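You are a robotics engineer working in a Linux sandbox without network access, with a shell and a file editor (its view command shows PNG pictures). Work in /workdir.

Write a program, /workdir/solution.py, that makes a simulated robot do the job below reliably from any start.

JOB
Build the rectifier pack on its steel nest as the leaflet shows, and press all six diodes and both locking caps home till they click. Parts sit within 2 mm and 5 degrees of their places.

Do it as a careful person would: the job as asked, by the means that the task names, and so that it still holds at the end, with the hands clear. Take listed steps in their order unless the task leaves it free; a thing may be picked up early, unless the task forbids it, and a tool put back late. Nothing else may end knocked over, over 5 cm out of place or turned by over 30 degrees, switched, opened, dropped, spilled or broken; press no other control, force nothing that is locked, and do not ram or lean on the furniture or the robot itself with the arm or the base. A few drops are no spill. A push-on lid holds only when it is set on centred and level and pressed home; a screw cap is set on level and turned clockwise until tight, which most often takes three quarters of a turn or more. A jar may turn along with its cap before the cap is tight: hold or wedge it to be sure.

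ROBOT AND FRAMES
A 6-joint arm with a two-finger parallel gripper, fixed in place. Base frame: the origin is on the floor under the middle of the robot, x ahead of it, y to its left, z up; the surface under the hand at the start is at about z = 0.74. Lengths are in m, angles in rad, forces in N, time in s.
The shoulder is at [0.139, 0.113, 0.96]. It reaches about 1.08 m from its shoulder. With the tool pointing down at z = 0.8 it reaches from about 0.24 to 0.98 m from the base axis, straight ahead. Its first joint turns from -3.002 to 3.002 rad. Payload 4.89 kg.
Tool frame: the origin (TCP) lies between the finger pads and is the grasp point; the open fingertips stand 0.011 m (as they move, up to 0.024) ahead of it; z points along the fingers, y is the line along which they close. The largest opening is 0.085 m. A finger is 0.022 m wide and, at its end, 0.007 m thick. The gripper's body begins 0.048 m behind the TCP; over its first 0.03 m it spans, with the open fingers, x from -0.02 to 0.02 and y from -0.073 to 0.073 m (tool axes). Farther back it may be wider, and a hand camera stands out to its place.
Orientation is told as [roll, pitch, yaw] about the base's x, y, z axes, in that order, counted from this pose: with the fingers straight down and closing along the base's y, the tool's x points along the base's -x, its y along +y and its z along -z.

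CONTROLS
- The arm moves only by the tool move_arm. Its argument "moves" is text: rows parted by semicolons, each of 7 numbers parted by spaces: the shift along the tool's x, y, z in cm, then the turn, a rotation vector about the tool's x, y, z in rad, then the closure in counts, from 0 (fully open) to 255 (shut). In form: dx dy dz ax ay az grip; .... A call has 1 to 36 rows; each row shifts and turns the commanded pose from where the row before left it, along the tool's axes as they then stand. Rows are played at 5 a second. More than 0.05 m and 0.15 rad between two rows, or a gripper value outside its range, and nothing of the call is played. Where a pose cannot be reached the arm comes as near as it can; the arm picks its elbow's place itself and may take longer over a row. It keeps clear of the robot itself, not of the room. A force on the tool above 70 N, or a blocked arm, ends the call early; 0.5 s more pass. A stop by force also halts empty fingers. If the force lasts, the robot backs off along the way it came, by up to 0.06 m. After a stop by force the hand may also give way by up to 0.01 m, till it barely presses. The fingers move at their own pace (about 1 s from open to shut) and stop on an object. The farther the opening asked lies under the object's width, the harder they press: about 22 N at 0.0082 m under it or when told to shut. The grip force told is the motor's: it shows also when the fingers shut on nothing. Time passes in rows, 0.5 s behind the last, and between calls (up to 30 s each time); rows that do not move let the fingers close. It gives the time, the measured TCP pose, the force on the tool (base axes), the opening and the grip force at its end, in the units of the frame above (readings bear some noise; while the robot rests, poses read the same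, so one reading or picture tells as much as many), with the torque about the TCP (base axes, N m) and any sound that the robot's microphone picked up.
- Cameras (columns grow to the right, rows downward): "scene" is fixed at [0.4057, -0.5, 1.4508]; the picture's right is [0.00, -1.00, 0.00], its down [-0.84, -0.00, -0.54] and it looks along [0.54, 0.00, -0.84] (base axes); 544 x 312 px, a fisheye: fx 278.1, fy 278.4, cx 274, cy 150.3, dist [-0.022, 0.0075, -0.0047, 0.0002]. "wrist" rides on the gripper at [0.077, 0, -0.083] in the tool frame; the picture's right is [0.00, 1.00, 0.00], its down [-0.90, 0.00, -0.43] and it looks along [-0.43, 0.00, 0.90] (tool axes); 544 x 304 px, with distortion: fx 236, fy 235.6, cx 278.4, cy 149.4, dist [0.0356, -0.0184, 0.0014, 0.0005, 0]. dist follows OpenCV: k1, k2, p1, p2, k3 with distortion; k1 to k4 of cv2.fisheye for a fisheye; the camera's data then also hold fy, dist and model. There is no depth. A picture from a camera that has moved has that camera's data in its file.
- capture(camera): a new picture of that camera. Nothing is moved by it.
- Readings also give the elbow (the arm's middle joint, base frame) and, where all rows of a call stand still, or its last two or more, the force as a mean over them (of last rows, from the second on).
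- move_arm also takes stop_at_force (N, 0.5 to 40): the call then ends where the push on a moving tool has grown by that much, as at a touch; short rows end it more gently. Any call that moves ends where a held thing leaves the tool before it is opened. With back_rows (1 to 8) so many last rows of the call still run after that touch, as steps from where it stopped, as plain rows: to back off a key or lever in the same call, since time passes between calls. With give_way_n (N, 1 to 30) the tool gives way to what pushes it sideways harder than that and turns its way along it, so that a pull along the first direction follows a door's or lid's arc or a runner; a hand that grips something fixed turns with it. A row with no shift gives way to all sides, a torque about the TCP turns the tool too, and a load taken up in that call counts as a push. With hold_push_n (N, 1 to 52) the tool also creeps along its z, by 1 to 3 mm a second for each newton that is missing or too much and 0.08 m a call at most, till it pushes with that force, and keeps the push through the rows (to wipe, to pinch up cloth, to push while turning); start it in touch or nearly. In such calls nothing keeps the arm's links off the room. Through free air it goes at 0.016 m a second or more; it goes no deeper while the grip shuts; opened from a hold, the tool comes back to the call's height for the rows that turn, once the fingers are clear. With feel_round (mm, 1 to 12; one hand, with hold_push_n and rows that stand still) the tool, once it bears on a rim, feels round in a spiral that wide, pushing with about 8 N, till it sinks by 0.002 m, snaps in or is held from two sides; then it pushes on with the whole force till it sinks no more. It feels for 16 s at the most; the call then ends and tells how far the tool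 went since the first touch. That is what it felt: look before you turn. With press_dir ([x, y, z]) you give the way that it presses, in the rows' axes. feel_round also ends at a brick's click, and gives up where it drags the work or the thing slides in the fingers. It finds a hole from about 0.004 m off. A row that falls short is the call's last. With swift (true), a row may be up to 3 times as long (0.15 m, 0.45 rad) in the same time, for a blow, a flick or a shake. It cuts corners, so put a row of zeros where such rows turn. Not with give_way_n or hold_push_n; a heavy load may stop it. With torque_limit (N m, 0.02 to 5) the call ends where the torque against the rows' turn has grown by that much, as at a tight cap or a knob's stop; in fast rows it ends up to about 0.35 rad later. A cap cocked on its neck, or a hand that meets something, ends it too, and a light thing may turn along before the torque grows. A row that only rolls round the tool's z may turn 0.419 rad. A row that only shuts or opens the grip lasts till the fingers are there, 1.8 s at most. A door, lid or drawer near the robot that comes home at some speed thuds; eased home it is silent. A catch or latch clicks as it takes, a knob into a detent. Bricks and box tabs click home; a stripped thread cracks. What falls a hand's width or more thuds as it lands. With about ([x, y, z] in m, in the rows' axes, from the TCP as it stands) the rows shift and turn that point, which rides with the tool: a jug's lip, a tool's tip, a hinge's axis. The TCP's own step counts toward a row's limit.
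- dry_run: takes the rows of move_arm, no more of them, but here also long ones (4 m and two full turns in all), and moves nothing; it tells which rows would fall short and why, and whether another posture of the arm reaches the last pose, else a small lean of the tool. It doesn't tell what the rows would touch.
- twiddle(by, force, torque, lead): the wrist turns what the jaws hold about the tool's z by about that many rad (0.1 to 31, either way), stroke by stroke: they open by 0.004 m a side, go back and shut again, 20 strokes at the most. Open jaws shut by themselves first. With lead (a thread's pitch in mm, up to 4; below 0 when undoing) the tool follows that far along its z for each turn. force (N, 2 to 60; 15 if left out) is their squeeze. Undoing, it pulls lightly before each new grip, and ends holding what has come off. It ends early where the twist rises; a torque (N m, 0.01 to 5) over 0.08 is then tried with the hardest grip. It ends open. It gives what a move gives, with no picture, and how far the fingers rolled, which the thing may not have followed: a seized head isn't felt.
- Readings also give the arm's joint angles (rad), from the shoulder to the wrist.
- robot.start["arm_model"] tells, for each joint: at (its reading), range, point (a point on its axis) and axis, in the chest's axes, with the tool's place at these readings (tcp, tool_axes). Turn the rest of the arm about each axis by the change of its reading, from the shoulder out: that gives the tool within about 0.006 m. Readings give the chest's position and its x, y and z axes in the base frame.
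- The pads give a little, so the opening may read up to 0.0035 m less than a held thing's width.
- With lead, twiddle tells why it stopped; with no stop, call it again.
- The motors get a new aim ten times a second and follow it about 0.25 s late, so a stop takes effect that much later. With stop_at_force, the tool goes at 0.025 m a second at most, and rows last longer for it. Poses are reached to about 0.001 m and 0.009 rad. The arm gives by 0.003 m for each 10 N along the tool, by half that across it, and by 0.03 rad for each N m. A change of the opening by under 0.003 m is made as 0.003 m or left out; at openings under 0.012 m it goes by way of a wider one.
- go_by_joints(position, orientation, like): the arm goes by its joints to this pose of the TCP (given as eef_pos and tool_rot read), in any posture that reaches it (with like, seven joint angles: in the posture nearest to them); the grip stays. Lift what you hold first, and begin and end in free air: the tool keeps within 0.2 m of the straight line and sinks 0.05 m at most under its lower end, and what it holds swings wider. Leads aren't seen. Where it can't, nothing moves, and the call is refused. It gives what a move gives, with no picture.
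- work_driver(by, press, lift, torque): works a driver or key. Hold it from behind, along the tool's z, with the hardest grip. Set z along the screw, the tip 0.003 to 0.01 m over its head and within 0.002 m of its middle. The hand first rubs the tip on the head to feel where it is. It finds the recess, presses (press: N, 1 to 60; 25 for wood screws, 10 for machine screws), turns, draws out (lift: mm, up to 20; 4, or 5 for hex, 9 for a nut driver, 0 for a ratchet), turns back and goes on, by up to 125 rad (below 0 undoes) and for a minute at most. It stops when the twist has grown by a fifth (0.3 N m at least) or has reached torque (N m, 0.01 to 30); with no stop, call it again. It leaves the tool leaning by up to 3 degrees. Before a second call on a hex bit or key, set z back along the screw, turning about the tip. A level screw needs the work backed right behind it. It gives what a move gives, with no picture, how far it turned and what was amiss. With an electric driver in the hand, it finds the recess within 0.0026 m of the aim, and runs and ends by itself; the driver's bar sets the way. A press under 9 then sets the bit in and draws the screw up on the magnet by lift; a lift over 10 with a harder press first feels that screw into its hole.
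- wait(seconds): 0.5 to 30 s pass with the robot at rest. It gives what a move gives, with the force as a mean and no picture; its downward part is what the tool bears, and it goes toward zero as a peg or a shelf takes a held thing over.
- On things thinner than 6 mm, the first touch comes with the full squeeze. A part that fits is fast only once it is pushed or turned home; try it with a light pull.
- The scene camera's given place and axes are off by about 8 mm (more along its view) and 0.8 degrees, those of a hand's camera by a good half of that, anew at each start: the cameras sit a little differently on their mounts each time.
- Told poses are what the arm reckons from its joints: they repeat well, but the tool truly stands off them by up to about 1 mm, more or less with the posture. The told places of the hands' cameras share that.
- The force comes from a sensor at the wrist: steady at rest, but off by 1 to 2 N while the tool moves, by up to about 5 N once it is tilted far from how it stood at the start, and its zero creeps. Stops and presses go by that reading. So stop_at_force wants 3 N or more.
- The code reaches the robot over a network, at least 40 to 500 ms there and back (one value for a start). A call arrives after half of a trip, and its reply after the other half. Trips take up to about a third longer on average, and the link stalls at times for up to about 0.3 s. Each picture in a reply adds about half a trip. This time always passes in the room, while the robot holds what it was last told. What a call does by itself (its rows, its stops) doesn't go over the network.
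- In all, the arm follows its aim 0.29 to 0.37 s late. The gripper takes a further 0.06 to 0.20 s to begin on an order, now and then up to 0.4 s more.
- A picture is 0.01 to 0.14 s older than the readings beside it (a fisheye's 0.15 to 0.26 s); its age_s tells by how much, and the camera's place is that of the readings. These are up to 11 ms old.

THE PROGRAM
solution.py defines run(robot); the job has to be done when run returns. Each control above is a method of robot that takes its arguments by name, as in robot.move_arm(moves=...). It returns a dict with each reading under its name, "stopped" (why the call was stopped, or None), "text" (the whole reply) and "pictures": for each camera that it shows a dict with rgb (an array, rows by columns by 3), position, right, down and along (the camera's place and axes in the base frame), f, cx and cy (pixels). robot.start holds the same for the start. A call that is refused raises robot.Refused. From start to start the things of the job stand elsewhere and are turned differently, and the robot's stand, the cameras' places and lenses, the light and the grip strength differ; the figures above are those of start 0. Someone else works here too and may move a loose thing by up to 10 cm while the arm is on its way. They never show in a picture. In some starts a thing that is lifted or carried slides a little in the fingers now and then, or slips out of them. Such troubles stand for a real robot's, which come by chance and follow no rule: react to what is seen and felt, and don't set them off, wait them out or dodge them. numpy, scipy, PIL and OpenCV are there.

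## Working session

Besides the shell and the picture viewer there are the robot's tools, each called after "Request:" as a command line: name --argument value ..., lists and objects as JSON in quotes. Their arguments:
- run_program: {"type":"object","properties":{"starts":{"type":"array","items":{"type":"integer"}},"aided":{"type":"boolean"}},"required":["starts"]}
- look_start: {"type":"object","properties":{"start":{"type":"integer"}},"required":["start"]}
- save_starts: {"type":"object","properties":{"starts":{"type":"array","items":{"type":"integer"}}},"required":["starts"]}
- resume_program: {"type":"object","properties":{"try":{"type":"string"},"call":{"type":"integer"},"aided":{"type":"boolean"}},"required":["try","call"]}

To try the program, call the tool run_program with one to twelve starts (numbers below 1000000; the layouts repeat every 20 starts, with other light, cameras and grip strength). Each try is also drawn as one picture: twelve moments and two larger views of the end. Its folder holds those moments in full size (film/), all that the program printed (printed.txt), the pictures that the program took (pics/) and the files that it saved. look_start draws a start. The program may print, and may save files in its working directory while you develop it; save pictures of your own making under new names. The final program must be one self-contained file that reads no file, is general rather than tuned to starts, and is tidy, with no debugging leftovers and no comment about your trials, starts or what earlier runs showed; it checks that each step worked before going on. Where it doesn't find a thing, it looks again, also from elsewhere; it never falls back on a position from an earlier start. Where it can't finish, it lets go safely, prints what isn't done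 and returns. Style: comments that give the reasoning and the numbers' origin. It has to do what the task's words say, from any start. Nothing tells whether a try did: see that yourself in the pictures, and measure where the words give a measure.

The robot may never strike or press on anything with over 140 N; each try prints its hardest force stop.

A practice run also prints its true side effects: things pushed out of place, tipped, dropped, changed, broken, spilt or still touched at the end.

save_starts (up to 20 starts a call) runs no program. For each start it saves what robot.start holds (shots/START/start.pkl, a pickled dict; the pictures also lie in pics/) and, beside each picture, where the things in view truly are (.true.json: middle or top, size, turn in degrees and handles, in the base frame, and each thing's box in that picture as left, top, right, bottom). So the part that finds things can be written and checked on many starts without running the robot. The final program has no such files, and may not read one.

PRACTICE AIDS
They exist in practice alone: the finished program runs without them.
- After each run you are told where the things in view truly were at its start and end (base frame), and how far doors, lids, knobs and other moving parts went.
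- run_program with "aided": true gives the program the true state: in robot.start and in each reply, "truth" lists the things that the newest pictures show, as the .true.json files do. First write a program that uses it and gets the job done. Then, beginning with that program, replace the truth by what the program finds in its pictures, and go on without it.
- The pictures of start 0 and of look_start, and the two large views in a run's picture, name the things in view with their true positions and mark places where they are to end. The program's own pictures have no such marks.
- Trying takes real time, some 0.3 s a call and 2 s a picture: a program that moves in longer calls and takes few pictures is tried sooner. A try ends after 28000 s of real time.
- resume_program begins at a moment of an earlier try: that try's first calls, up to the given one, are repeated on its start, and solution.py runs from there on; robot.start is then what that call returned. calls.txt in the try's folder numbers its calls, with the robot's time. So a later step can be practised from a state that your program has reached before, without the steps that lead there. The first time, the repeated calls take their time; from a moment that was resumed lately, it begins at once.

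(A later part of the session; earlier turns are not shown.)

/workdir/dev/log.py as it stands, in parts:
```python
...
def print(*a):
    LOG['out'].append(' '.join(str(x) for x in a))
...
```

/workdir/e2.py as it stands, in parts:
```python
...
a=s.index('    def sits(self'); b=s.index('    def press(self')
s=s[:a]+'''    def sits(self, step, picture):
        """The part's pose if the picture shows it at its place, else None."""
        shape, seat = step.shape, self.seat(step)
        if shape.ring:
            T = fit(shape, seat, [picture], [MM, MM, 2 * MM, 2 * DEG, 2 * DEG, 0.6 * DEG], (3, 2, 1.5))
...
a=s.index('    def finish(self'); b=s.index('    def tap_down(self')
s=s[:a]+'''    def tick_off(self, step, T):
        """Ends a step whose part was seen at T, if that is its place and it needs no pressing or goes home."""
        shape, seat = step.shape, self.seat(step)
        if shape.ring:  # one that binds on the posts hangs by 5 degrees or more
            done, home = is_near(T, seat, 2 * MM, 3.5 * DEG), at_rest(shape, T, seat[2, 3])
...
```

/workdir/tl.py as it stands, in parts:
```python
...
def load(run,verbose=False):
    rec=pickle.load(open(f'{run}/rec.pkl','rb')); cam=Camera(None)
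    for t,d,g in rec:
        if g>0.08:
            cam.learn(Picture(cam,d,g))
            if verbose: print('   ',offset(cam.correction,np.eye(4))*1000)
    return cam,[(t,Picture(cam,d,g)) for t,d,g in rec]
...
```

Request:
run_program --starts '[56,57,58,59,60,61,62,63,64,65]'

```text
start 56: the program ran to its end; ended at 698 s after 333 calls; force stops 0; side effects: none; picture: runs/025_start56/film.png
truly, at the start (base frame, m): large heat sink middle [0.576, 0.013, 0.754], turned -133.0 degrees; lead frame middle [0.615, 0.211, 0.744], turned -31.0 degrees; small heat sink middle [0.831, 0.032, 0.747], turned 169.0 degrees; black diode middle [0.634, 0.13, 0.746], turned -61.0 degrees; black diode middle [0.779, -0.138, 0.746], turned -48.0 degrees; black diode middle [0.633, -0.099, 0.746], turned -144.0 degrees; red diode middle [0.607, -0.159, 0.746], turned -41.0 degrees; red diode middle [0.516, -0.136, 0.746], turned 36.0 degrees; locking cap middle [0.647, -0.235, 0.746], turned -137.0 degrees; regulator carton middle [0.587, 0.355, 0.75], turned -4.0 degrees; bearing carton middle [0.702, 0.355, 0.748], turned -85.0 degrees; brown mailer right inner wall middle [0.633, 0.462, 0.741], turned to 0.0 degrees (shut 90.0, open 0.0)
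truly, at the end (base frame, m): large heat sink middle [0.697, 0.03, 0.77], turned -90.0 degrees; lead frame middle [0.693, 0.031, 0.766], turned -90.0 degrees; small heat sink middle [0.691, 0.03, 0.777], turned -90.0 degrees; black diode middle [0.707, -0.013, 0.768], turned 112.0 degrees; black diode middle [0.707, 0.072, 0.768], turned 69.0 degrees; black diode middle [0.729, 0.03, 0.768], turned 106.0 degrees; red diode middle [0.706, 0.03, 0.782], turned 105.0 degrees; red diode middle [0.694, 0.053, 0.782], turned 72.0 degrees; red diode middle [0.694, 0.006, 0.782], turned 110.0 degrees; locking cap middle [0.672, 0.065, 0.782], turned -128.0 degrees; locking cap middle [0.672, -0.006, 0.782], turned 49.0 degrees; rectifier leaflet middle [0.994, 0.023, 0.873], turned -91.0 degrees; bearing carton middle [0.702, 0.355, 0.748], turned -85.0 degrees; regulator carton middle [0.587, 0.355, 0.75], turned -4.0 degrees; brush carton middle [0.797, 0.44, 0.748], turned -98.0 degrees; brown mailer right inner wall middle [0.633, 0.462, 0.741], turned to 0.0 degrees (shut 90.0, open 0.0)
truly, parts that move: brown mailer right inner wall turns from 90 (shut) to 0 (open) degrees: 0 at the start, 0 to 0 on the way, 0 at the end; brown mailer right wall top turns from 90 (shut) to 0 (open) degrees: 0 at the start, 0 to 0 on the way, 0 at the end; brown mailer right back ear turns from 90 (shut) to 0 (open) degrees: 0 at the start, 0 to 0 on the way, 0 at the end; brown mailer right outer wall turns from 90 (shut) to 0 (open) degrees: -0 at the start, -0 to -0 on the way, -0 at the end; brown mailer right front ear turns from 90 (shut) to 0 (open) degrees: -0 at the start, -0 to -0 on the way, -0 at the end; brown mailer right lid wing turns from 90 (shut) to 0 (open) degrees: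 0 at the start, 0 to 0 on the way, 0 at the end
The pack is built; all six diodes and both caps are home.

start 57: the program ran to its end; ended at 674 s after 333 calls; force stops 0; side effects: none; picture: runs/025_start57/film.png
truly, at the start (base frame, m): large heat sink middle [0.558, 0.129, 0.754], turned -170.0 degrees; lead frame middle [0.697, 0.216, 0.744], turned -86.0 degrees; small heat sink middle [0.808, 0.18, 0.747], turned -25.0 degrees; black diode middle [0.753, -0.095, 0.746], turned -175.0 degrees; black diode middle [0.569, -0.208, 0.746], turned 37.0 degrees; black diode middle [0.762, -0.128, 0.746], turned 97.0 degrees; red diode middle [0.814, -0.036, 0.746], turned -96.0 degrees; red diode middle [0.647, -0.153, 0.746], turned -44.0 degrees; red diode middle [0.562, -0.042, 0.746], turned 80.0 degrees; locking cap middle [0.586, -0.075, 0.746], turned 95.0 degrees; locking cap middle [0.572, -0.261, 0.746], turned 178.0 degrees
truly, at the end (base frame, m): large heat sink middle [0.697, 0.03, 0.77], turned -90.0 degrees; lead frame middle [0.693, 0.032, 0.766], turned -90.0 degrees; small heat sink middle [0.69, 0.031, 0.777], turned -90.0 degrees; black diode middle [0.706, -0.012, 0.768], turned 116.0 degrees; black diode middle [0.706, 0.073, 0.768], turned 47.0 degrees; black diode middle [0.729, 0.03, 0.768], turned 5.0 degrees; red diode middle [0.693, 0.054, 0.782], turned 44.0 degrees; red diode middle [0.706, 0.031, 0.782], turned 16.0 degrees; red diode middle [0.693, 0.007, 0.782], turned 109.0 degrees; locking cap middle [0.672, -0.006, 0.782], turned 100.0 degrees; locking cap middle [0.672, 0.066, 0.782], turned -176.0 degrees; bearing carton middle [0.702, 0.355, 0.748], turned -85.0 degrees; regulator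 carton middle [0.587, 0.355, 0.75], turned -4.0 degrees; rectifier leaflet middle [1.029, 0.057, 0.873], turned -98.0 degrees; brush carton middle [0.797, 0.44, 0.748], turned -98.0 degrees; brown mailer right inner wall middle [0.633, 0.462, 0.741], turned to 0.0 degrees (shut 90.0, open 0.0)
truly, parts that move: brown mailer right inner wall turns from 90 (shut) to 0 (open) degrees: 0 at the start, 0 to 0 on the way, 0 at the end; brown mailer right wall top turns from 90 (shut) to 0 (open) degrees: 0 at the start, 0 to 0 on the way, 0 at the end
The pack is built; all six diodes and both caps are home.

start 58: the program ran to its end; ended at 783 s after 343 calls; force stops 0; side effects: none; picture: runs/025_start58/film.png
truly, at the start (base frame, m): large heat sink middle [0.608, 0.275, 0.754], turned -86.0 degrees; lead frame middle [0.761, 0.218, 0.744], turned -113.0 degrees; small heat sink middle [0.868, 0.357, 0.747], turned -175.0 degrees; black diode middle [0.859, -0.068, 0.746], turned 123.0 degrees; red diode middle [0.615, 0.076, 0.746], turned -83.0 degrees; red diode middle [0.735, -0.162, 0.746], turned -112.0 degrees; locking cap middle [0.57, 0.072, 0.746], turned 102.0 degrees; regulator carton middle [0.637, 0.405, 0.75], turned -4.0 degrees; brown mailer right inner wall middle [0.683, 0.512, 0.741], turned to 0.0 degrees (shut 90.0, open 0.0); brown mailer right front ear middle [0.593, 0.6, 0.741], turned to -0.0 degrees (shut 90.0, open 0.0); bearing carton middle [0.752, 0.405, 0.748], turned -85.0 degrees; brown mailer right wall top middle [0.683, 0.549, 0.741], turned to 0.0 degrees (shut 90.0, open 0.0); brown mailer right outer wall middle [0.683, 0.587, 0.741], turned to -0.0 degrees (shut 90.0, open 0.0)
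truly, at the end (base frame, m): large heat sink middle [0.747, 0.08, 0.77], turned -90.0 degrees; lead frame middle [0.744, 0.081, 0.766], turned -90.0 degrees; small heat sink middle [0.74, 0.079, 0.777], turned -90.0 degrees; black diode middle [0.757, 0.122, 0.768], turned 70.0 degrees; black diode middle [0.779, 0.08, 0.768], turned 104.0 degrees; black diode middle [0.757, 0.037, 0.768], turned 93.0 degrees; red diode middle [0.756, 0.079, 0.782], turned 90.0 degrees; red diode middle [0.743, 0.056, 0.782], turned 110.0 degrees; red diode middle [0.743, 0.103, 0.782], turned 71.0 degrees; locking cap middle [0.722, 0.044, 0.782], turned -24.0 degrees; locking cap middle [0.722, 0.115, 0.782], turned 111.0 degrees; rectifier leaflet middle [0.993, 0.023, 0.873], turned -87.0 degrees; bearing carton middle [0.752, 0.405, 0.748], turned -85.0 degrees; regulator carton middle [0.637, 0.405, 0.75], turned -4.0 degrees; brush carton middle [0.847, 0.49, 0.748], turned -98.0 degrees
truly, parts that move: brown mailer right inner wall turns from 90 (shut) to 0 (open) degrees: 0 at the start, 0 to 0 on the way, 0 at the end; brown mailer right front ear turns from 90 (shut) to 0 (open) degrees: -0 at the start, -0 to -0 on the way, -0 at the end; brown mailer right wall top turns from 90 (shut) to 0 (open) degrees: 0 at the start, 0 to 0 on the way, 0 at the end; brown mailer right outer wall turns from 90 (shut) to 0 (open) degrees: -0 at the start, -0 to -0 on the way, -0 at the end; brown mailer right back ear turns from 90 (shut) to 0 (open) degrees: 0 at the start, 0 to 0 on the way, 0 at the end; brown mailer right lid wing turns from 90 (shut) to 0 (open) degrees: 0 at the start, 0 to 0 on the way, 0 at the end
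The pack is built; all six diodes and both caps are home.

start 59: the program ran to its end; ended at 860 s after 386 calls; force stops 0; side effects: none; picture: runs/025_start59/film.png
truly, at the start (base frame, m): large heat sink middle [0.624, 0.195, 0.754], turned 77.0 degrees; lead frame middle [0.783, 0.268, 0.744], turned 170.0 degrees; small heat sink middle [0.816, 0.369, 0.747], turned -8.0 degrees; black diode middle [0.851, 0.161, 0.746], turned 4.0 degrees; black diode middle [0.61, -0.182, 0.746], turned 108.0 degrees; black diode middle [0.749, -0.042, 0.746], turned -130.0 degrees; red diode middle [0.817, 0.158, 0.746], turned -105.0 degrees; red diode middle [0.771, 0.024, 0.746], turned 10.0 degrees; red diode middle [0.702, -0.089, 0.746], turned 164.0 degrees; locking cap middle [0.712, -0.04, 0.746], turned -90.0 degrees; locking cap middle [0.588, -0.046, 0.746], turned -174.0 degrees
truly, at the end (base frame, m): large heat sink middle [0.747, 0.13, 0.77], turned -90.0 degrees; lead frame middle [0.743, 0.131, 0.766], turned -90.0 degrees; small heat sink middle [0.74, 0.13, 0.777], turned -90.0 degrees; black diode middle [0.757, 0.088, 0.768], turned 109.0 degrees; black diode middle [0.779, 0.13, 0.768], turned 17.0 degrees; black diode middle [0.757, 0.173, 0.768], turned 36.0 degrees; red diode middle [0.756, 0.13, 0.782], turned 14.0 degrees; red diode middle [0.743, 0.106, 0.782], turned 133.0 degrees; red diode middle [0.743, 0.154, 0.782], turned 40.0 degrees; locking cap middle [0.722, 0.095, 0.782], turned -85.0 degrees; locking cap middle [0.722, 0.166, 0.782], turned -163.0 degrees; rectifier leaflet middle [0.993, 0.012, 0.873], turned -87.0 degrees; bearing carton middle [0.752, 0.455, 0.748], turned -85.0 degrees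; regulator carton middle [0.637, 0.455, 0.75], turned -4.0 degrees; brush carton middle [0.847, 0.54, 0.748], turned -98.0 degrees
truly, parts that move: brown mailer right inner wall turns from 90 (shut) to 0 (open) degrees: 0 at the start, 0 to 0 on the way, 0 at the end; brown mailer right wall top turns from 90 (shut) to 0 (open) degrees: 0 at the start, 0 to 0 on the way, 0 at the end; brown mailer right lid wing turns from 90 (shut) to 0 (open) degrees: 0 at the start, 0 to 0 on the way, 0 at the end; brown mailer lid turns from 90 (shut) to 0 (open) degrees: -0 at the start, -0 to -0 on the way, -0 at the end; brown mailer tuck flap turns from 90 (shut) to 0 (open) degrees: -0 at the start, -0 to -0 on the way, -0 at the end
The pack is built; all six diodes and both caps are home.

start 60: the program ran to its end; ended at 656 s after 334 calls; force stops 0; side effects: none; picture: runs/025_start60/film.png
truly, at the start (base frame, m): large heat sink middle [0.531, -0.284, 0.754], turned -167.0 degrees; lead frame middle [0.703, -0.299, 0.744], turned -153.0 degrees; small heat sink middle [0.748, -0.398, 0.747], turned -146.0 degrees; black diode middle [0.477, -0.53, 0.746], turned 152.0 degrees; black diode middle [0.439, -0.414, 0.746], turned -168.0 degrees; black diode middle [0.354, -0.628, 0.746], turned 86.0 degrees; red diode middle [0.664, -0.53, 0.746], turned 90.0 degrees; red diode middle [0.46, -0.605, 0.746], turned -44.0 degrees; red diode middle [0.347, -0.485, 0.746], turned -35.0 degrees; locking cap middle [0.554, -0.545, 0.746], turned 0.0 degrees; locking cap middle [0.409, -0.485, 0.746], turned 107.0 degrees
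truly, at the end (base frame, m): large heat sink middle [0.55, -0.437, 0.77], turned -135.0 degrees; lead frame middle [0.549, -0.433, 0.766], turned -135.0 degrees; small heat sink middle [0.546, -0.432, 0.777], turned -135.0 degrees; black diode middle [0.572, -0.459, 0.768], turned 61.0 degrees; black diode middle [0.587, -0.413, 0.768], turned 16.0 degrees; black diode middle [0.527, -0.474, 0.768], turned 65.0 degrees; red diode middle [0.565, -0.418, 0.782], turned 26.0 degrees; red diode middle [0.557, -0.443, 0.782], turned 61.0 degrees; red diode middle [0.531, -0.451, 0.782], turned 65.0 degrees; locking cap middle [0.557, -0.394, 0.782], turned 8.0 degrees; locking cap middle [0.507, -0.444, 0.782], turned 113.0 degrees; bearing carton middle [0.783, -0.21, 0.748], turned -130.0 degrees; regulator carton middle [0.701, -0.129, 0.75], turned -49.0 degrees; rectifier leaflet middle [0.711, -0.726, 0.873], turned -133.0 degrees; brush carton middle [0.91, -0.217, 0.748], turned -143.0 degrees; brown mailer right inner wall middle [0.81, -0.086, 0.741], turned to 0.0 degrees (shut 90.0, open 0.0)
truly, parts that move: brown mailer right inner wall turns from 90 (shut) to 0 (open) degrees: 0 at the start, 0 to 0 on the way, 0 at the end; brown mailer right wall top turns from 90 (shut) to 0 (open) degrees: 0 at the start, 0 to 0 on the way, 0 at the end; brown mailer right back ear turns from 90 (shut) to 0 (open) degrees: 0 at the start, 0 to 0 on the way, 0 at the end; brown mailer right outer wall turns from 90 (shut) to 0 (open) degrees: -0 at the start, -0 to -0 on the way, -0 at the end; brown mailer right lid wing turns from 90 (shut) to 0 (open) degrees: 0 at the start, 0 to 0 on the way, 0 at the end; brown mailer right front ear turns from 90 (shut) to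 0 (open) degrees: -0 at the start, -0 to -0 on the way, -0 at the end; brown mailer back wall turns from 90 (shut) to 0 (open) degrees: -0 at the start, -0 to -0 on the way, -0 at the end
The pack is built; all six diodes and both caps are home.

start 61: the program ran to its end; ended at 743 s after 360 calls; force stops 0; side effects: none; picture: runs/025_start61/film.png
truly, at the start (base frame, m): large heat sink middle [0.661, 0.18, 0.754], turned -105.0 degrees; lead frame middle [0.694, 0.328, 0.744], turned -164.0 degrees; small heat sink middle [0.82, 0.299, 0.747], turned -132.0 degrees; black diode middle [0.743, 0.228, 0.746], turned -84.0 degrees; black diode middle [0.637, -0.026, 0.746], turned -55.0 degrees; black diode middle [0.765, -0.031, 0.746], turned -136.0 degrees; red diode middle [0.718, -0.077, 0.746], turned -85.0 degrees; locking cap middle [0.633, -0.071, 0.746], turned -94.0 degrees; locking cap middle [0.713, -0.13, 0.746], turned 79.0 degrees
truly, at the end (base frame, m): large heat sink middle [0.797, 0.13, 0.77], turned -90.0 degrees; lead frame middle [0.793, 0.131, 0.766], turned -90.0 degrees; small heat sink middle [0.791, 0.129, 0.777], turned -90.0 degrees; black diode middle [0.829, 0.13, 0.768], turned 0.0 degrees; black diode middle [0.807, 0.087, 0.768], turned 106.0 degrees; black diode middle [0.807, 0.172, 0.768], turned 83.0 degrees; red diode middle [0.794, 0.153, 0.782], turned 69.0 degrees; red diode middle [0.806, 0.129, 0.782], turned 133.0 degrees; red diode middle [0.793, 0.105, 0.782], turned 110.0 degrees; locking cap middle [0.772, 0.165, 0.782], turned -99.0 degrees; locking cap middle [0.772, 0.094, 0.782], turned 91.0 degrees; bearing carton middle [0.802, 0.455, 0.748], turned -85.0 degrees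; regulator carton middle [0.687, 0.455, 0.75], turned -4.0 degrees; rectifier leaflet middle [1.096, 0.028, 0.873], turned -104.0 degrees; brush carton middle [0.897, 0.54, 0.748], turned -98.0 degrees; brown mailer right inner wall middle [0.733, 0.562, 0.741], turned to 0.0 degrees (shut 90.0, open 0.0)
truly, parts that move: brown mailer right inner wall turns from 90 (shut) to 0 (open) degrees: 0 at the start, 0 to 0 on the way, 0 at the end; brown mailer right wall top turns from 90 (shut) to 0 (open) degrees: 0 at the start, 0 to 0 on the way, 0 at the end; brown mailer right outer wall turns from 90 (shut) to 0 (open) degrees: -0 at the start, -0 to -0 on the way, -0 at the end; brown mailer right back ear turns from 90 (shut) to 0 (open) degrees: 0 at the start, 0 to 0 on the way, 0 at the end; brown mailer right lid wing turns from 90 (shut) to 0 (open) degrees: 0 at the start, 0 to 0 on the way, 0 at the end; brown mailer right front ear turns from 90 (shut) to 0 (open) degrees: -0 at the start, -0 to -0 on the way, -0 at the end
The pack is built; all six diodes and both caps are home.

start 62: the program ran to its end; ended at 680 s after 338 calls; force stops 0; side effects: none; picture: runs/025_start62/film.png
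truly, at the start (base frame, m): large heat sink middle [0.689, 0.168, 0.754], turned 11.0 degrees; lead frame middle [0.633, 0.016, 0.744], turned 135.0 degrees; small heat sink middle [0.876, 0.181, 0.747], turned -178.0 degrees; black diode middle [0.71, -0.21, 0.746], turned -55.0 degrees; black diode middle [0.902, 0.068, 0.746], turned -175.0 degrees; black diode middle [0.582, -0.088, 0.746], turned -171.0 degrees; red diode middle [0.696, -0.285, 0.746], turned 148.0 degrees; red diode middle [0.721, -0.156, 0.746], turned -50.0 degrees; red diode middle [0.665, -0.166, 0.746], turned -29.0 degrees; locking cap middle [0.915, -0.056, 0.746], turned 6.0 degrees; regulator carton middle [0.637, 0.305, 0.75], turned -4.0 degrees; bearing carton middle [0.752, 0.305, 0.748], turned -85.0 degrees
truly, at the end (base frame, m): large heat sink middle [0.747, -0.02, 0.77], turned -90.0 degrees; lead frame middle [0.744, -0.018, 0.766], turned -89.0 degrees; small heat sink middle [0.741, -0.02, 0.777], turned -90.0 degrees; black diode middle [0.779, -0.02, 0.768], turned -26.0 degrees; black diode middle [0.757, 0.022, 0.768], turned 66.0 degrees; black diode middle [0.757, -0.063, 0.768], turned 89.0 degrees; red diode middle [0.744, -0.044, 0.782], turned 109.0 degrees; red diode middle [0.756, -0.02, 0.782], turned -14.0 degrees; red diode middle [0.744, 0.004, 0.782], turned 40.0 degrees; locking cap middle [0.722, -0.056, 0.782], turned 13.0 degrees; locking cap middle [0.722, 0.015, 0.782], turned -163.0 degrees; bearing carton middle [0.752, 0.305, 0.748], turned -85.0 degrees; regulator carton middle [0.637, 0.305, 0.75], turned -4.0 degrees; rectifier leaflet middle [1.08, -0.008, 0.873], turned -96.0 degrees; brush carton middle [0.847, 0.39, 0.748],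 turned -98.0 degrees
truly, parts that move: brown mailer right inner wall turns from 90 (shut) to 0 (open) degrees: 0 at the start, 0 to 0 on the way, 0 at the end; brown mailer right wall top turns from 90 (shut) to 0 (open) degrees: 0 at the start, 0 to 0 on the way, 0 at the end; brown mailer right back ear turns from 90 (shut) to 0 (open) degrees: 0 at the start, 0 to 0 on the way, 0 at the end; brown mailer right outer wall turns from 90 (shut) to 0 (open) degrees: -0 at the start, -0 to -0 on the way, -0 at the end
The pack is built; all six diodes and both caps are home.

start 63: the program ran to its end; ended at 758 s after 365 calls; force stops 0; side effects: none; picture: runs/025_start63/film.png
truly, at the start (base frame, m): large heat sink middle [0.663, 0.079, 0.754], turned 87.0 degrees; lead frame middle [0.661, 0.286, 0.744], turned -172.0 degrees; small heat sink middle [0.835, 0.211, 0.747], turned 133.0 degrees; black diode middle [0.905, 0.051, 0.746], turned 51.0 degrees; black diode middle [0.683, -0.131, 0.746], turned -39.0 degrees; black diode middle [0.89, -0.242, 0.746], turned 82.0 degrees; red diode middle [0.717, -0.058, 0.746], turned -126.0 degrees; red diode middle [0.733, -0.244, 0.746], turned -158.0 degrees; red diode middle [0.82, -0.066, 0.746], turned 164.0 degrees; locking cap middle [0.732, -0.196, 0.746], turned -59.0 degrees; locking cap middle [0.894, 0.095, 0.746], turned 43.0 degrees
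truly, at the end (base frame, m): large heat sink middle [0.797, 0.08, 0.77], turned -90.0 degrees; lead frame middle [0.794, 0.082, 0.766], turned -90.0 degrees; small heat sink middle [0.791, 0.08, 0.777], turned -90.0 degrees; black diode middle [0.807, 0.123, 0.768], turned 39.0 degrees; black diode middle [0.829, 0.08, 0.768], turned -13.0 degrees; black diode middle [0.807, 0.037, 0.768], turned 129.0 degrees; red diode middle [0.794, 0.104, 0.782], turned 72.0 degrees; red diode middle [0.794, 0.056, 0.782], turned 127.0 degrees; red diode middle [0.807, 0.08, 0.782], turned 108.0 degrees; locking cap middle [0.772, 0.116, 0.782], turned -50.0 degrees; locking cap middle [0.772, 0.045, 0.782], turned 36.0 degrees; rectifier leaflet middle [1.078, 0.133, 0.873], turned -90.0 degrees; bearing carton middle [0.802, 0.405, 0.748], turned -85.0 degrees; regulator carton middle [0.687, 0.405, 0.75], turned -4.0 degrees; brush carton middle [0.897, 0.49, 0.748], turned -98.0 degrees; brown mailer right inner wall middle [0.733, 0.512, 0.741], turned to 0.0 degrees (shut 90.0, open 0.0)
truly, parts that move: brown mailer right inner wall turns from 90 (shut) to 0 (open) degrees: 0 at the start, 0 to 0 on the way, 0 at the end; brown mailer right wall top turns from 90 (shut) to 0 (open) degrees: 0 at the start, 0 to 0 on the way, 0 at the end; brown mailer right outer wall turns from 90 (shut) to 0 (open) degrees: -0 at the start, -0 to -0 on the way, -0 at the end; brown mailer right back ear turns from 90 (shut) to 0 (open) degrees: 0 at the start, 0 to 0 on the way, 0 at the end; brown mailer right lid wing turns from 90 (shut) to 0 (open) degrees: 0 at the start, 0 to 0 on the way, 0 at the end; brown mailer right front ear turns from 90 (shut) to 0 (open) degrees: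 -0 at the start, -0 to -0 on the way, -0 at the end; brown mailer front wall turns from 90 (shut) to 0 (open) degrees: 0 at the start, 0 to 0 on the way, 0 at the end
The pack is built; all six diodes and both caps are home.

start 64: the program ran to its end; ended at 4477 s after 2120 calls; force stops 0; side effects: rect black on the floor; picture: runs/025_start64/film.png
truly, at the start (base frame, m): large heat sink middle [0.549, 0.23, 0.754], turned 92.0 degrees; lead frame middle [0.674, 0.173, 0.744], turned -130.0 degrees; small heat sink middle [0.735, -0.124, 0.747], turned -89.0 degrees; black diode middle [0.724, 0.081, 0.746], turned -91.0 degrees; black diode middle [0.556, 0.039, 0.746], turned -117.0 degrees; black diode middle [0.489, 0.021, 0.746], turned 92.0 degrees; red diode middle [0.486, 0.07, 0.746], turned 52.0 degrees; red diode middle [0.758, 0.097, 0.746], turned -97.0 degrees; locking cap middle [0.596, -0.173, 0.746], turned -97.0 degrees; locking cap middle [0.575, -0.247, 0.746], turned -37.0 degrees
truly, at the end (base frame, m): large heat sink middle [0.647, 0.03, 0.77], turned -90.0 degrees; lead frame middle [0.674, 0.173, 0.744], turned -130.0 degrees; red diode middle [0.534, -0.038, 0.746], turned 156.0 degrees; red diode middle [0.513, 0.028, 0.746], turned 121.0 degrees; locking cap middle [0.575, -0.247, 0.746], turned -37.0 degrees; bearing carton middle [0.652, 0.355, 0.748], turned -85.0 degrees; regulator carton middle [0.537, 0.355, 0.75], turned -4.0 degrees; brown mailer right inner wall middle [0.583, 0.462, 0.741], turned to 0.0 degrees (shut 90.0, open 0.0); brown mailer right wall top middle [0.583, 0.499, 0.741], turned to 0.0 degrees (shut 90.0, open 0.0); brush carton middle [0.747, 0.44, 0.748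], turned -98.0 degrees; brown mailer right outer wall middle [0.583, 0.537, 0.741], turned to -0.0 degrees (shut 90.0, open 0.0); brown mailer right back ear middle [0.673, 0.55, 0.741], turned to 0.0 degrees (shut 90.0, open 0.0); brown mailer right front ear middle [0.493, 0.55, 0.741], turned to -0.0 degrees (shut 90.0, open 0.0); brown mailer right lid wing middle [0.763, 0.557, 0.741], turned to 0.0 degrees (shut 90.0, open 0.0); brown mailer middle [0.583, 0.66, 0.741], turned -90.0 degrees; brown mailer back wall middle [0.674, 0.66, 0.741], turned to -0.0 degrees (shut 90.0, open 0.0)
truly, parts that move: brown mailer right inner wall turns from 90 (shut) to 0 (open) degrees: 0 at the start, 0 to 0 on the way, 0 at the end; brown mailer right wall top turns from 90 (shut) to 0 (open) degrees: 0 at the start, 0 to 0 on the way, 0 at the end; brown mailer right back ear turns from 90 (shut) to 0 (open) degrees: 0 at the start, 0 to 0 on the way, 0 at the end; brown mailer right outer wall turns from 90 (shut) to 0 (open) degrees: -0 at the start, -0 to -0 on the way, -0 at the end; brown mailer right front ear turns from 90 (shut) to 0 (open) degrees: -0 at the start, -0 to -0 on the way, -0 at the end; brown mailer right lid wing turns from 90 (shut) to 0 (open) degrees: 0 at the start, 0 to 0 on the way, 0 at the end; brown mailer back wall turns from 90 (shut) to 0 (open) degrees: -0 at the start, -0 to -0 on the way, -0 at the end
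Trying again: the fingers missed the black diode
Trying again: stopped in row 9: the held thing left the tool; the commanded pose is now the measured one
Trying again: the black diode doesn't stay in its place
Trying again: the black diode doesn't stay in its place
Trying again: the black diode doesn't stay in its place
Trying again: the fingers missed the black diode
Trying again: the black diode doesn't stay in its place
Trying again: the black diode doesn't stay in its place
Trying again: the black diode doesn't stay in its place
Trying again: the black diode doesn't stay in its place
Trying again: no loose black diode is to be seen
Stopping: no loose black diode is to be seen. Not fitted: black diode, lead frame, small heat sink, red diode, red diode, red diode, locking cap, locking cap.

start 65: the program ran to its end; ended at 818 s after 366 calls; force stops 0; side effects: none; picture: runs/025_start65/film.png
truly, at the start (base frame, m): large heat sink middle [0.568, 0.074, 0.754], turned -93.0 degrees; lead frame middle [0.671, 0.214, 0.744], turned 30.0 degrees; small heat sink middle [0.753, -0.118, 0.747], turned 179.0 degrees; black diode middle [0.674, -0.215, 0.746], turned 15.0 degrees; black diode middle [0.773, -0.222, 0.746], turned -5.0 degrees; red diode middle [0.851, -0.021, 0.746], turned -159.0 degrees; red diode middle [0.6, -0.094, 0.746], turned 41.0 degrees; red diode middle [0.558, -0.187, 0.746], turned -60.0 degrees; locking cap middle [0.711, -0.216, 0.746], turned -155.0 degrees; locking cap middle [0.651, -0.084, 0.746], turned 178.0 degrees
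truly, at the end (base frame, m): large heat sink middle [0.697, 0.03, 0.77], turned -90.0 degrees; lead frame middle [0.694, 0.032, 0.766], turned -90.0 degrees; small heat sink middle [0.691, 0.03, 0.777], turned -90.0 degrees; black diode middle [0.729, 0.03, 0.768], turned -15.0 degrees; black diode middle [0.707, 0.073, 0.768], turned 76.0 degrees; black diode middle [0.707, -0.012, 0.768], turned 110.0 degrees; red diode middle [0.694, 0.007, 0.782], turned 111.0 degrees; red diode middle [0.694, 0.054, 0.782], turned 39.0 degrees; red diode middle [0.707, 0.03, 0.782], turned 91.0 degrees; locking cap middle [0.672, 0.066, 0.782], turned -149.0 degrees; locking cap middle [0.672, -0.005, 0.782], turned -131.0 degrees; bearing carton middle [0.702, 0.355, 0.748], turned -85.0 degrees; regulator carton middle [0.587, 0.355, 0.75], turned -4.0 degrees; rectifier leaflet middle [1.026, -0.013, 0.873], turned -75.0 degrees; brush carton middle [0.797, 0.44, 0.748], turned -98.0 degrees; brown mailer right inner wall middle [0.633, 0.462, 0.741], turned to 0.0 degrees (shut 90.0, open 0.0)
truly, parts that move: brown mailer right inner wall turns from 90 (shut) to 0 (open) degrees: 0 at the start, 0 to 0 on the way, 0 at the end; brown mailer right wall top turns from 90 (shut) to 0 (open) degrees: 0 at the start, 0 to 0 on the way, 0 at the end; brown mailer right back ear turns from 90 (shut) to 0 (open) degrees: 0 at the start, 0 to 0 on the way, 0 at the end; brown mailer right outer wall turns from 90 (shut) to 0 (open) degrees: -0 at the start, -0 to -0 on the way, -0 at the end; brown mailer right lid wing turns from 90 (shut) to 0 (open) degrees: 0 at the start, 0 to 0 on the way, 0 at the end; brown mailer right front ear turns from 90 (shut) to 0 (open) degrees: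 -0 at the start, -0 to -0 on the way, -0 at the end; brown mailer back wall turns from 90 (shut) to 0 (open) degrees: -0 at the start, -0 to -0 on the way, -0 at the end
Trying again: stopped in row 8: the held thing left the tool; the commanded pose is now the measured one
Trying again: stopped in row 6: the held thing left the tool; the commanded pose is now the measured one
The pack is built; all six diodes and both caps are home.
```

```bash
cd /workdir; ls runs/025_start64 | head; ls runs/025_start64/pics | wc -l; ls runs/025_start64/film; grep -n -i -E "left the tool|thud|fell" runs/025_start64/calls.txt | cut -c1-250 | head; sed -n 1,3p runs/025_start64/calls.txt | cut -c1-300; cp solution.py old/solution_025.py
```

```text
calls.txt
film
film.png
pics
printed.txt
solution.py
1846
00_0s.png
01_93s.png
02_205s.png
03_402s.png
04_773s.png
05_1063s.png
06_1618s.png
07_2213s.png
08_2876s.png
09_3361s.png
10_3921s.png
11_4477s.png
1 1.5 s move_arm
2 1.7 s capture
3 5.5 s move_arm
```

View /workdir/runs/025_start64/film.png

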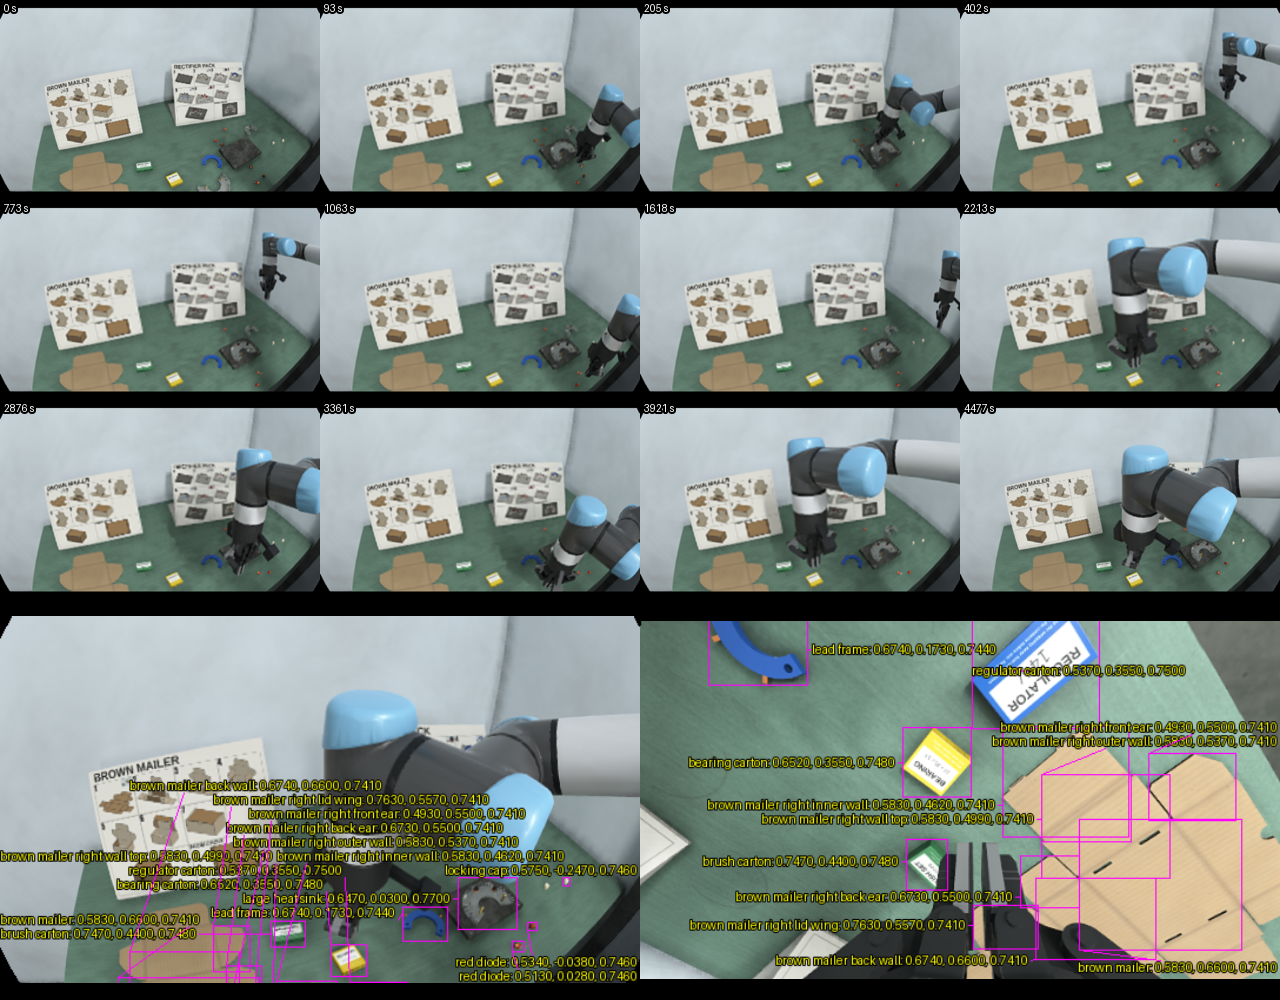

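```bash
cd /workdir; ls runs/025_start64/pics | head -8; ls runs/025_start64/pics/*wrist.png | sed 's/.*\///' | sort -n | head -70 | tr '\n' ' '; echo; sed -n 60,175p runs/025_start64/calls.txt | awk '{printf "%s:%s:%s ", $1,$2,substr($4,1,3)}'; cat mont.py
```

```text
000_scene.json
000_scene.png
000_wrist.json
000_wrist.png
002_wrist.json
002_wrist.png
005_wrist.json
005_wrist.png
000_wrist.png 002_wrist.png 005_wrist.png 007_wrist.png 010_wrist.png 012_wrist.png 015_wrist.png 023_wrist.png 031_wrist.png 040_wrist.png 043_wrist.png 054_wrist.png 057_wrist.png 059_wrist.png 063_wrist.png 075_wrist.png 078_wrist.png 081_wrist.png 089_wrist.png 099_wrist.png 104_wrist.png 107_wrist.png 115_wrist.png 125_wrist.png 128_wrist.png 143_wrist.png 150_wrist.png 159_wrist.png 164_wrist.png 167_wrist.png 175_wrist.png 184_wrist.png 186_wrist.png 188_wrist.png 190_wrist.png 192_wrist.png 195_wrist.png 197_wrist.png 199_wrist.png 201_wrist.png 205_wrist.png 208_wrist.png 210_wrist.png 212_wrist.png 215_wrist.png 218_wrist.png 221_wrist.png 223_wrist.png 225_wrist.png 228_wrist.png 231_wrist.png 234_wrist.png 236_wrist.png 238_wrist.png 241_wrist.png 244_wrist.png 247_wrist.png 249_wrist.png 251_wrist.png 254_wrist.png 256_wrist.png 258_wrist.png 260_wrist.png 262_wrist.png 264_wrist.png 268_wrist.png 271_wrist.png 273_wrist.png 275_wrist.png 277_wrist.png 
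60:135.7:mov 61:135.9:cap 62:140.7:mov 63:142.3:mov 64:142.5:cap 65:144.4:mov 66:147.8:mov 67:149.4:mov 68:151.1:mov 69:154.6:mov 70:154.8:cap 71:158.1:mov 72:160.0:mov 73:163.3:mov 74:164.8:mov 75:166.6:mov 76:173.4:mov 77:174.8:mov 78:175.0:cap 79:177.5:mov 80:180.8:mov 81:182.8:mov 82:183.0:cap 83:184.7:mov 84:187.1:mov 85:187.3:cap 86:188.8:mov 87:191.6:mov 88:193.4:mov 89:195.0:mov 90:196.6:mov 91:200.3:mov 92:200.5:cap 93:201.9:mov 94:204.6:mov 95:209.1:mov 96:210.5:mov 97:212.1:mov 98:215.0:mov 99:216.6:mov 100:216.7:cap 101:220.6:mov 102:221.8:mov 103:222.0:cap 104:225.0:mov 105:226.2:mov 106:229.6:mov 107:231.2:mov 108:232.9:mov 109:236.0:mov 110:237.8:mov 111:242.6:mov 112:244.2:mov 113:245.9:mov 114:249.7:mov 115:251.1:mov 116:251.3:cap 117:253.6:mov 118:257.0:mov 119:258.7:mov 120:260.5:mov 121:263.8:mov 122:263.9:cap 123:266.5:mov 124:268.4:mov 125:271.4:mov 126:272.9:mov 127:274.7:mov 128:279.0:mov 129:280.4:mov 130:280.6:cap 131:282.5:mov 132:285.9:mov 133:287.4:mov 134:287.6:cap 135:289.3:mov 136:291.5:mov 137:291.6:cap 138:293.2:mov 139:296.0:mov 140:297.6:mov 141:299.2:mov 142:300.6:mov 143:303.0:mov 144:303.2:cap 145:305.1:mov 146:307.9:mov 147:312.5:mov 148:313.9:mov 149:315.4:mov 150:316.8:mov 151:319.0:mov 152:319.2:cap 153:322.6:mov 154:322.7:cap 155:326.7:mov 156:326.9:cap 157:331.0:mov 158:331.2:cap 159:335.1:mov 160:335.2:cap 161:338.4:mov 162:338.6:cap 163:342.3:mov 164:342.5:cap 165:346.1:mov 166:346.2:cap 167:351.4:mov 168:351.5:cap 169:357.4:mov 170:358.9:mov 171:359.1:cap 172:361.1:mov 173:365.7:mov 174:365.9:cap 175:369.3:mov import pickle,cv2,numpy as np,sys
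def mont(run,names,crop,sc,cols,out,gain=1.0):
    ims=[]
    for n in names:
        r=pickle.load(open(f'{run}/{n}.pkl','rb'))
        im=r['pictures']['wrist']['rgb'][:,:,::-1]
        im=np.clip(im*gain,0,255).astype(np.uint8)
        x0,y0,x1,y1=crop
        ims.append(cv2.resize(im[y0:y1,x0:x1],None,fx=sc,fy=sc,interpolation=cv2.INTER_CUBIC))
    while len(ims)%cols: ims.append(ims[0]*0)
    cv2.imwrite(out,np.vstack([np.hstack(ims[i:i+cols]) for i in range(0,len(ims),cols)]))
```

```bash
cd /workdir; cat > m2.py <<'E'
import sys,cv2,numpy as np,glob,os
run=sys.argv[1]; a,b=map(int,sys.argv[2].split(':')); cols=int(sys.argv[3]); sc=float(sys.argv[4])
fs=sorted(glob.glob(f'runs/{run}/pics/*_wrist.png'),key=lambda f:int(os.path.basename(f).split('_')[0]))[a:b]
ims=[]
for k,f in enumerate(fs):
    im=cv2.resize(cv2.imread(f),None,fx=sc,fy=sc,interpolation=cv2.INTER_AREA)
    cv2.putText(im,f'{a+k} '+os.path.basename(f)[:-10],(3,14),0,0.5,(0,255,255),1); ims.append(im)
while len(ims)%cols: ims.append(ims[0]*0)
cv2.imwrite('v/a.png',np.vstack([np.hstack(ims[i:i+cols]) for i in range(0,len(ims),cols)]))
E
python3 m2.py 025_start64 17:37 4 0.8
```

```text
(no output)
```

View /workdir/v/a.png

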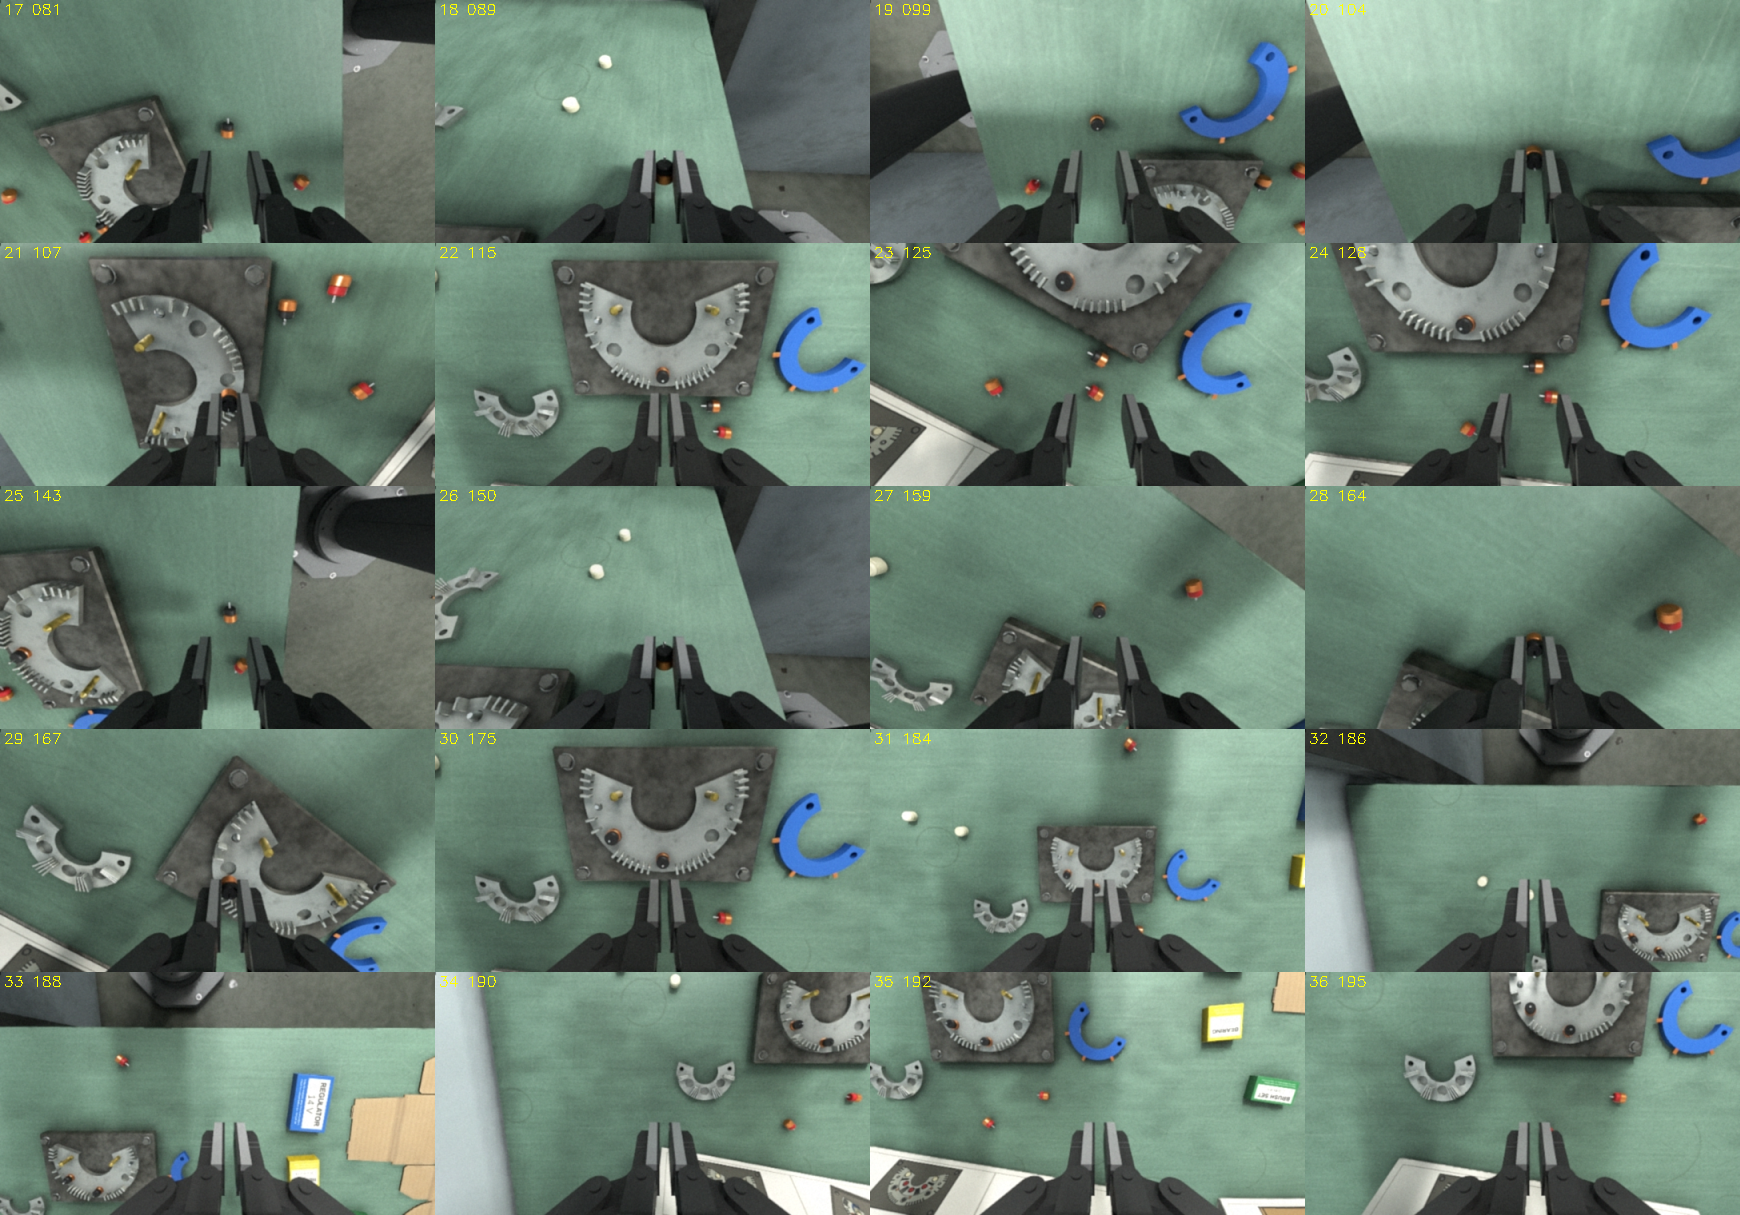

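```bash
cd /workdir; python3 m2.py 025_start64 9:18 3 0.9; sed -n 28,62p runs/025_start64/calls.txt | awk '{printf "%s:%s:%s ", $1,$2,substr($4,1,3)}'; python3 - <<'E'
import json,glob,os,numpy as np
fs=sorted(glob.glob('/workdir/runs/025_start64/pics/*_wrist.json'),key=lambda f:int(os.path.basename(f).split('_')[0]))[9:18]
for f in fs:
    d=json.load(open(f)); print(os.path.basename(f),np.round(d['position'],3),np.round(d['along'],2))
E
```

```text
28:70.4:mov 29:72.4:mov 30:76.2:mov 31:76.4:cap 32:79.6:mov 33:81.2:mov 34:81.4:cap 35:84.1:mov 36:87.5:mov 37:89.0:mov 38:90.6:mov 39:92.6:mov 40:94.1:mov 41:97.1:mov 42:97.3:cap 43:100.1:mov 44:100.3:cap 45:104.3:mov 46:104.4:cap 47:112.3:mov 48:113.9:mov 49:114.1:cap 50:116.5:mov 51:119.6:mov 52:121.3:mov 53:123.1:mov 54:125.7:mov 55:127.1:mov 56:128.2:mov 57:129.6:mov 58:131.6:mov 59:131.8:cap 60:135.7:mov 61:135.9:cap 62:140.7:mov 040_wrist.json [0.612 0.031 0.924] [ 0.35 -0.   -0.94]
043_wrist.json [ 0.509 -0.023  0.91 ] [ 0.25  0.35 -0.9 ]
054_wrist.json [0.612 0.031 0.925] [ 0.35 -0.   -0.94]
057_wrist.json [0.498 0.097 0.932] [ 0.3  -0.31 -0.9 ]
059_wrist.json [ 0.498 -0.019  0.932] [ 0.3   0.31 -0.9 ]
063_wrist.json [0.482 0.101 0.911] [ 0.03 -0.42 -0.91]
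075_wrist.json [0.445 0.1   0.932] [ 0.3  -0.31 -0.9 ]
078_wrist.json [ 0.445 -0.016  0.932] [ 0.3   0.31 -0.9 ]
081_wrist.json [ 0.512 -0.087  0.91 ] [ 0.12  0.41 -0.9 ]
```

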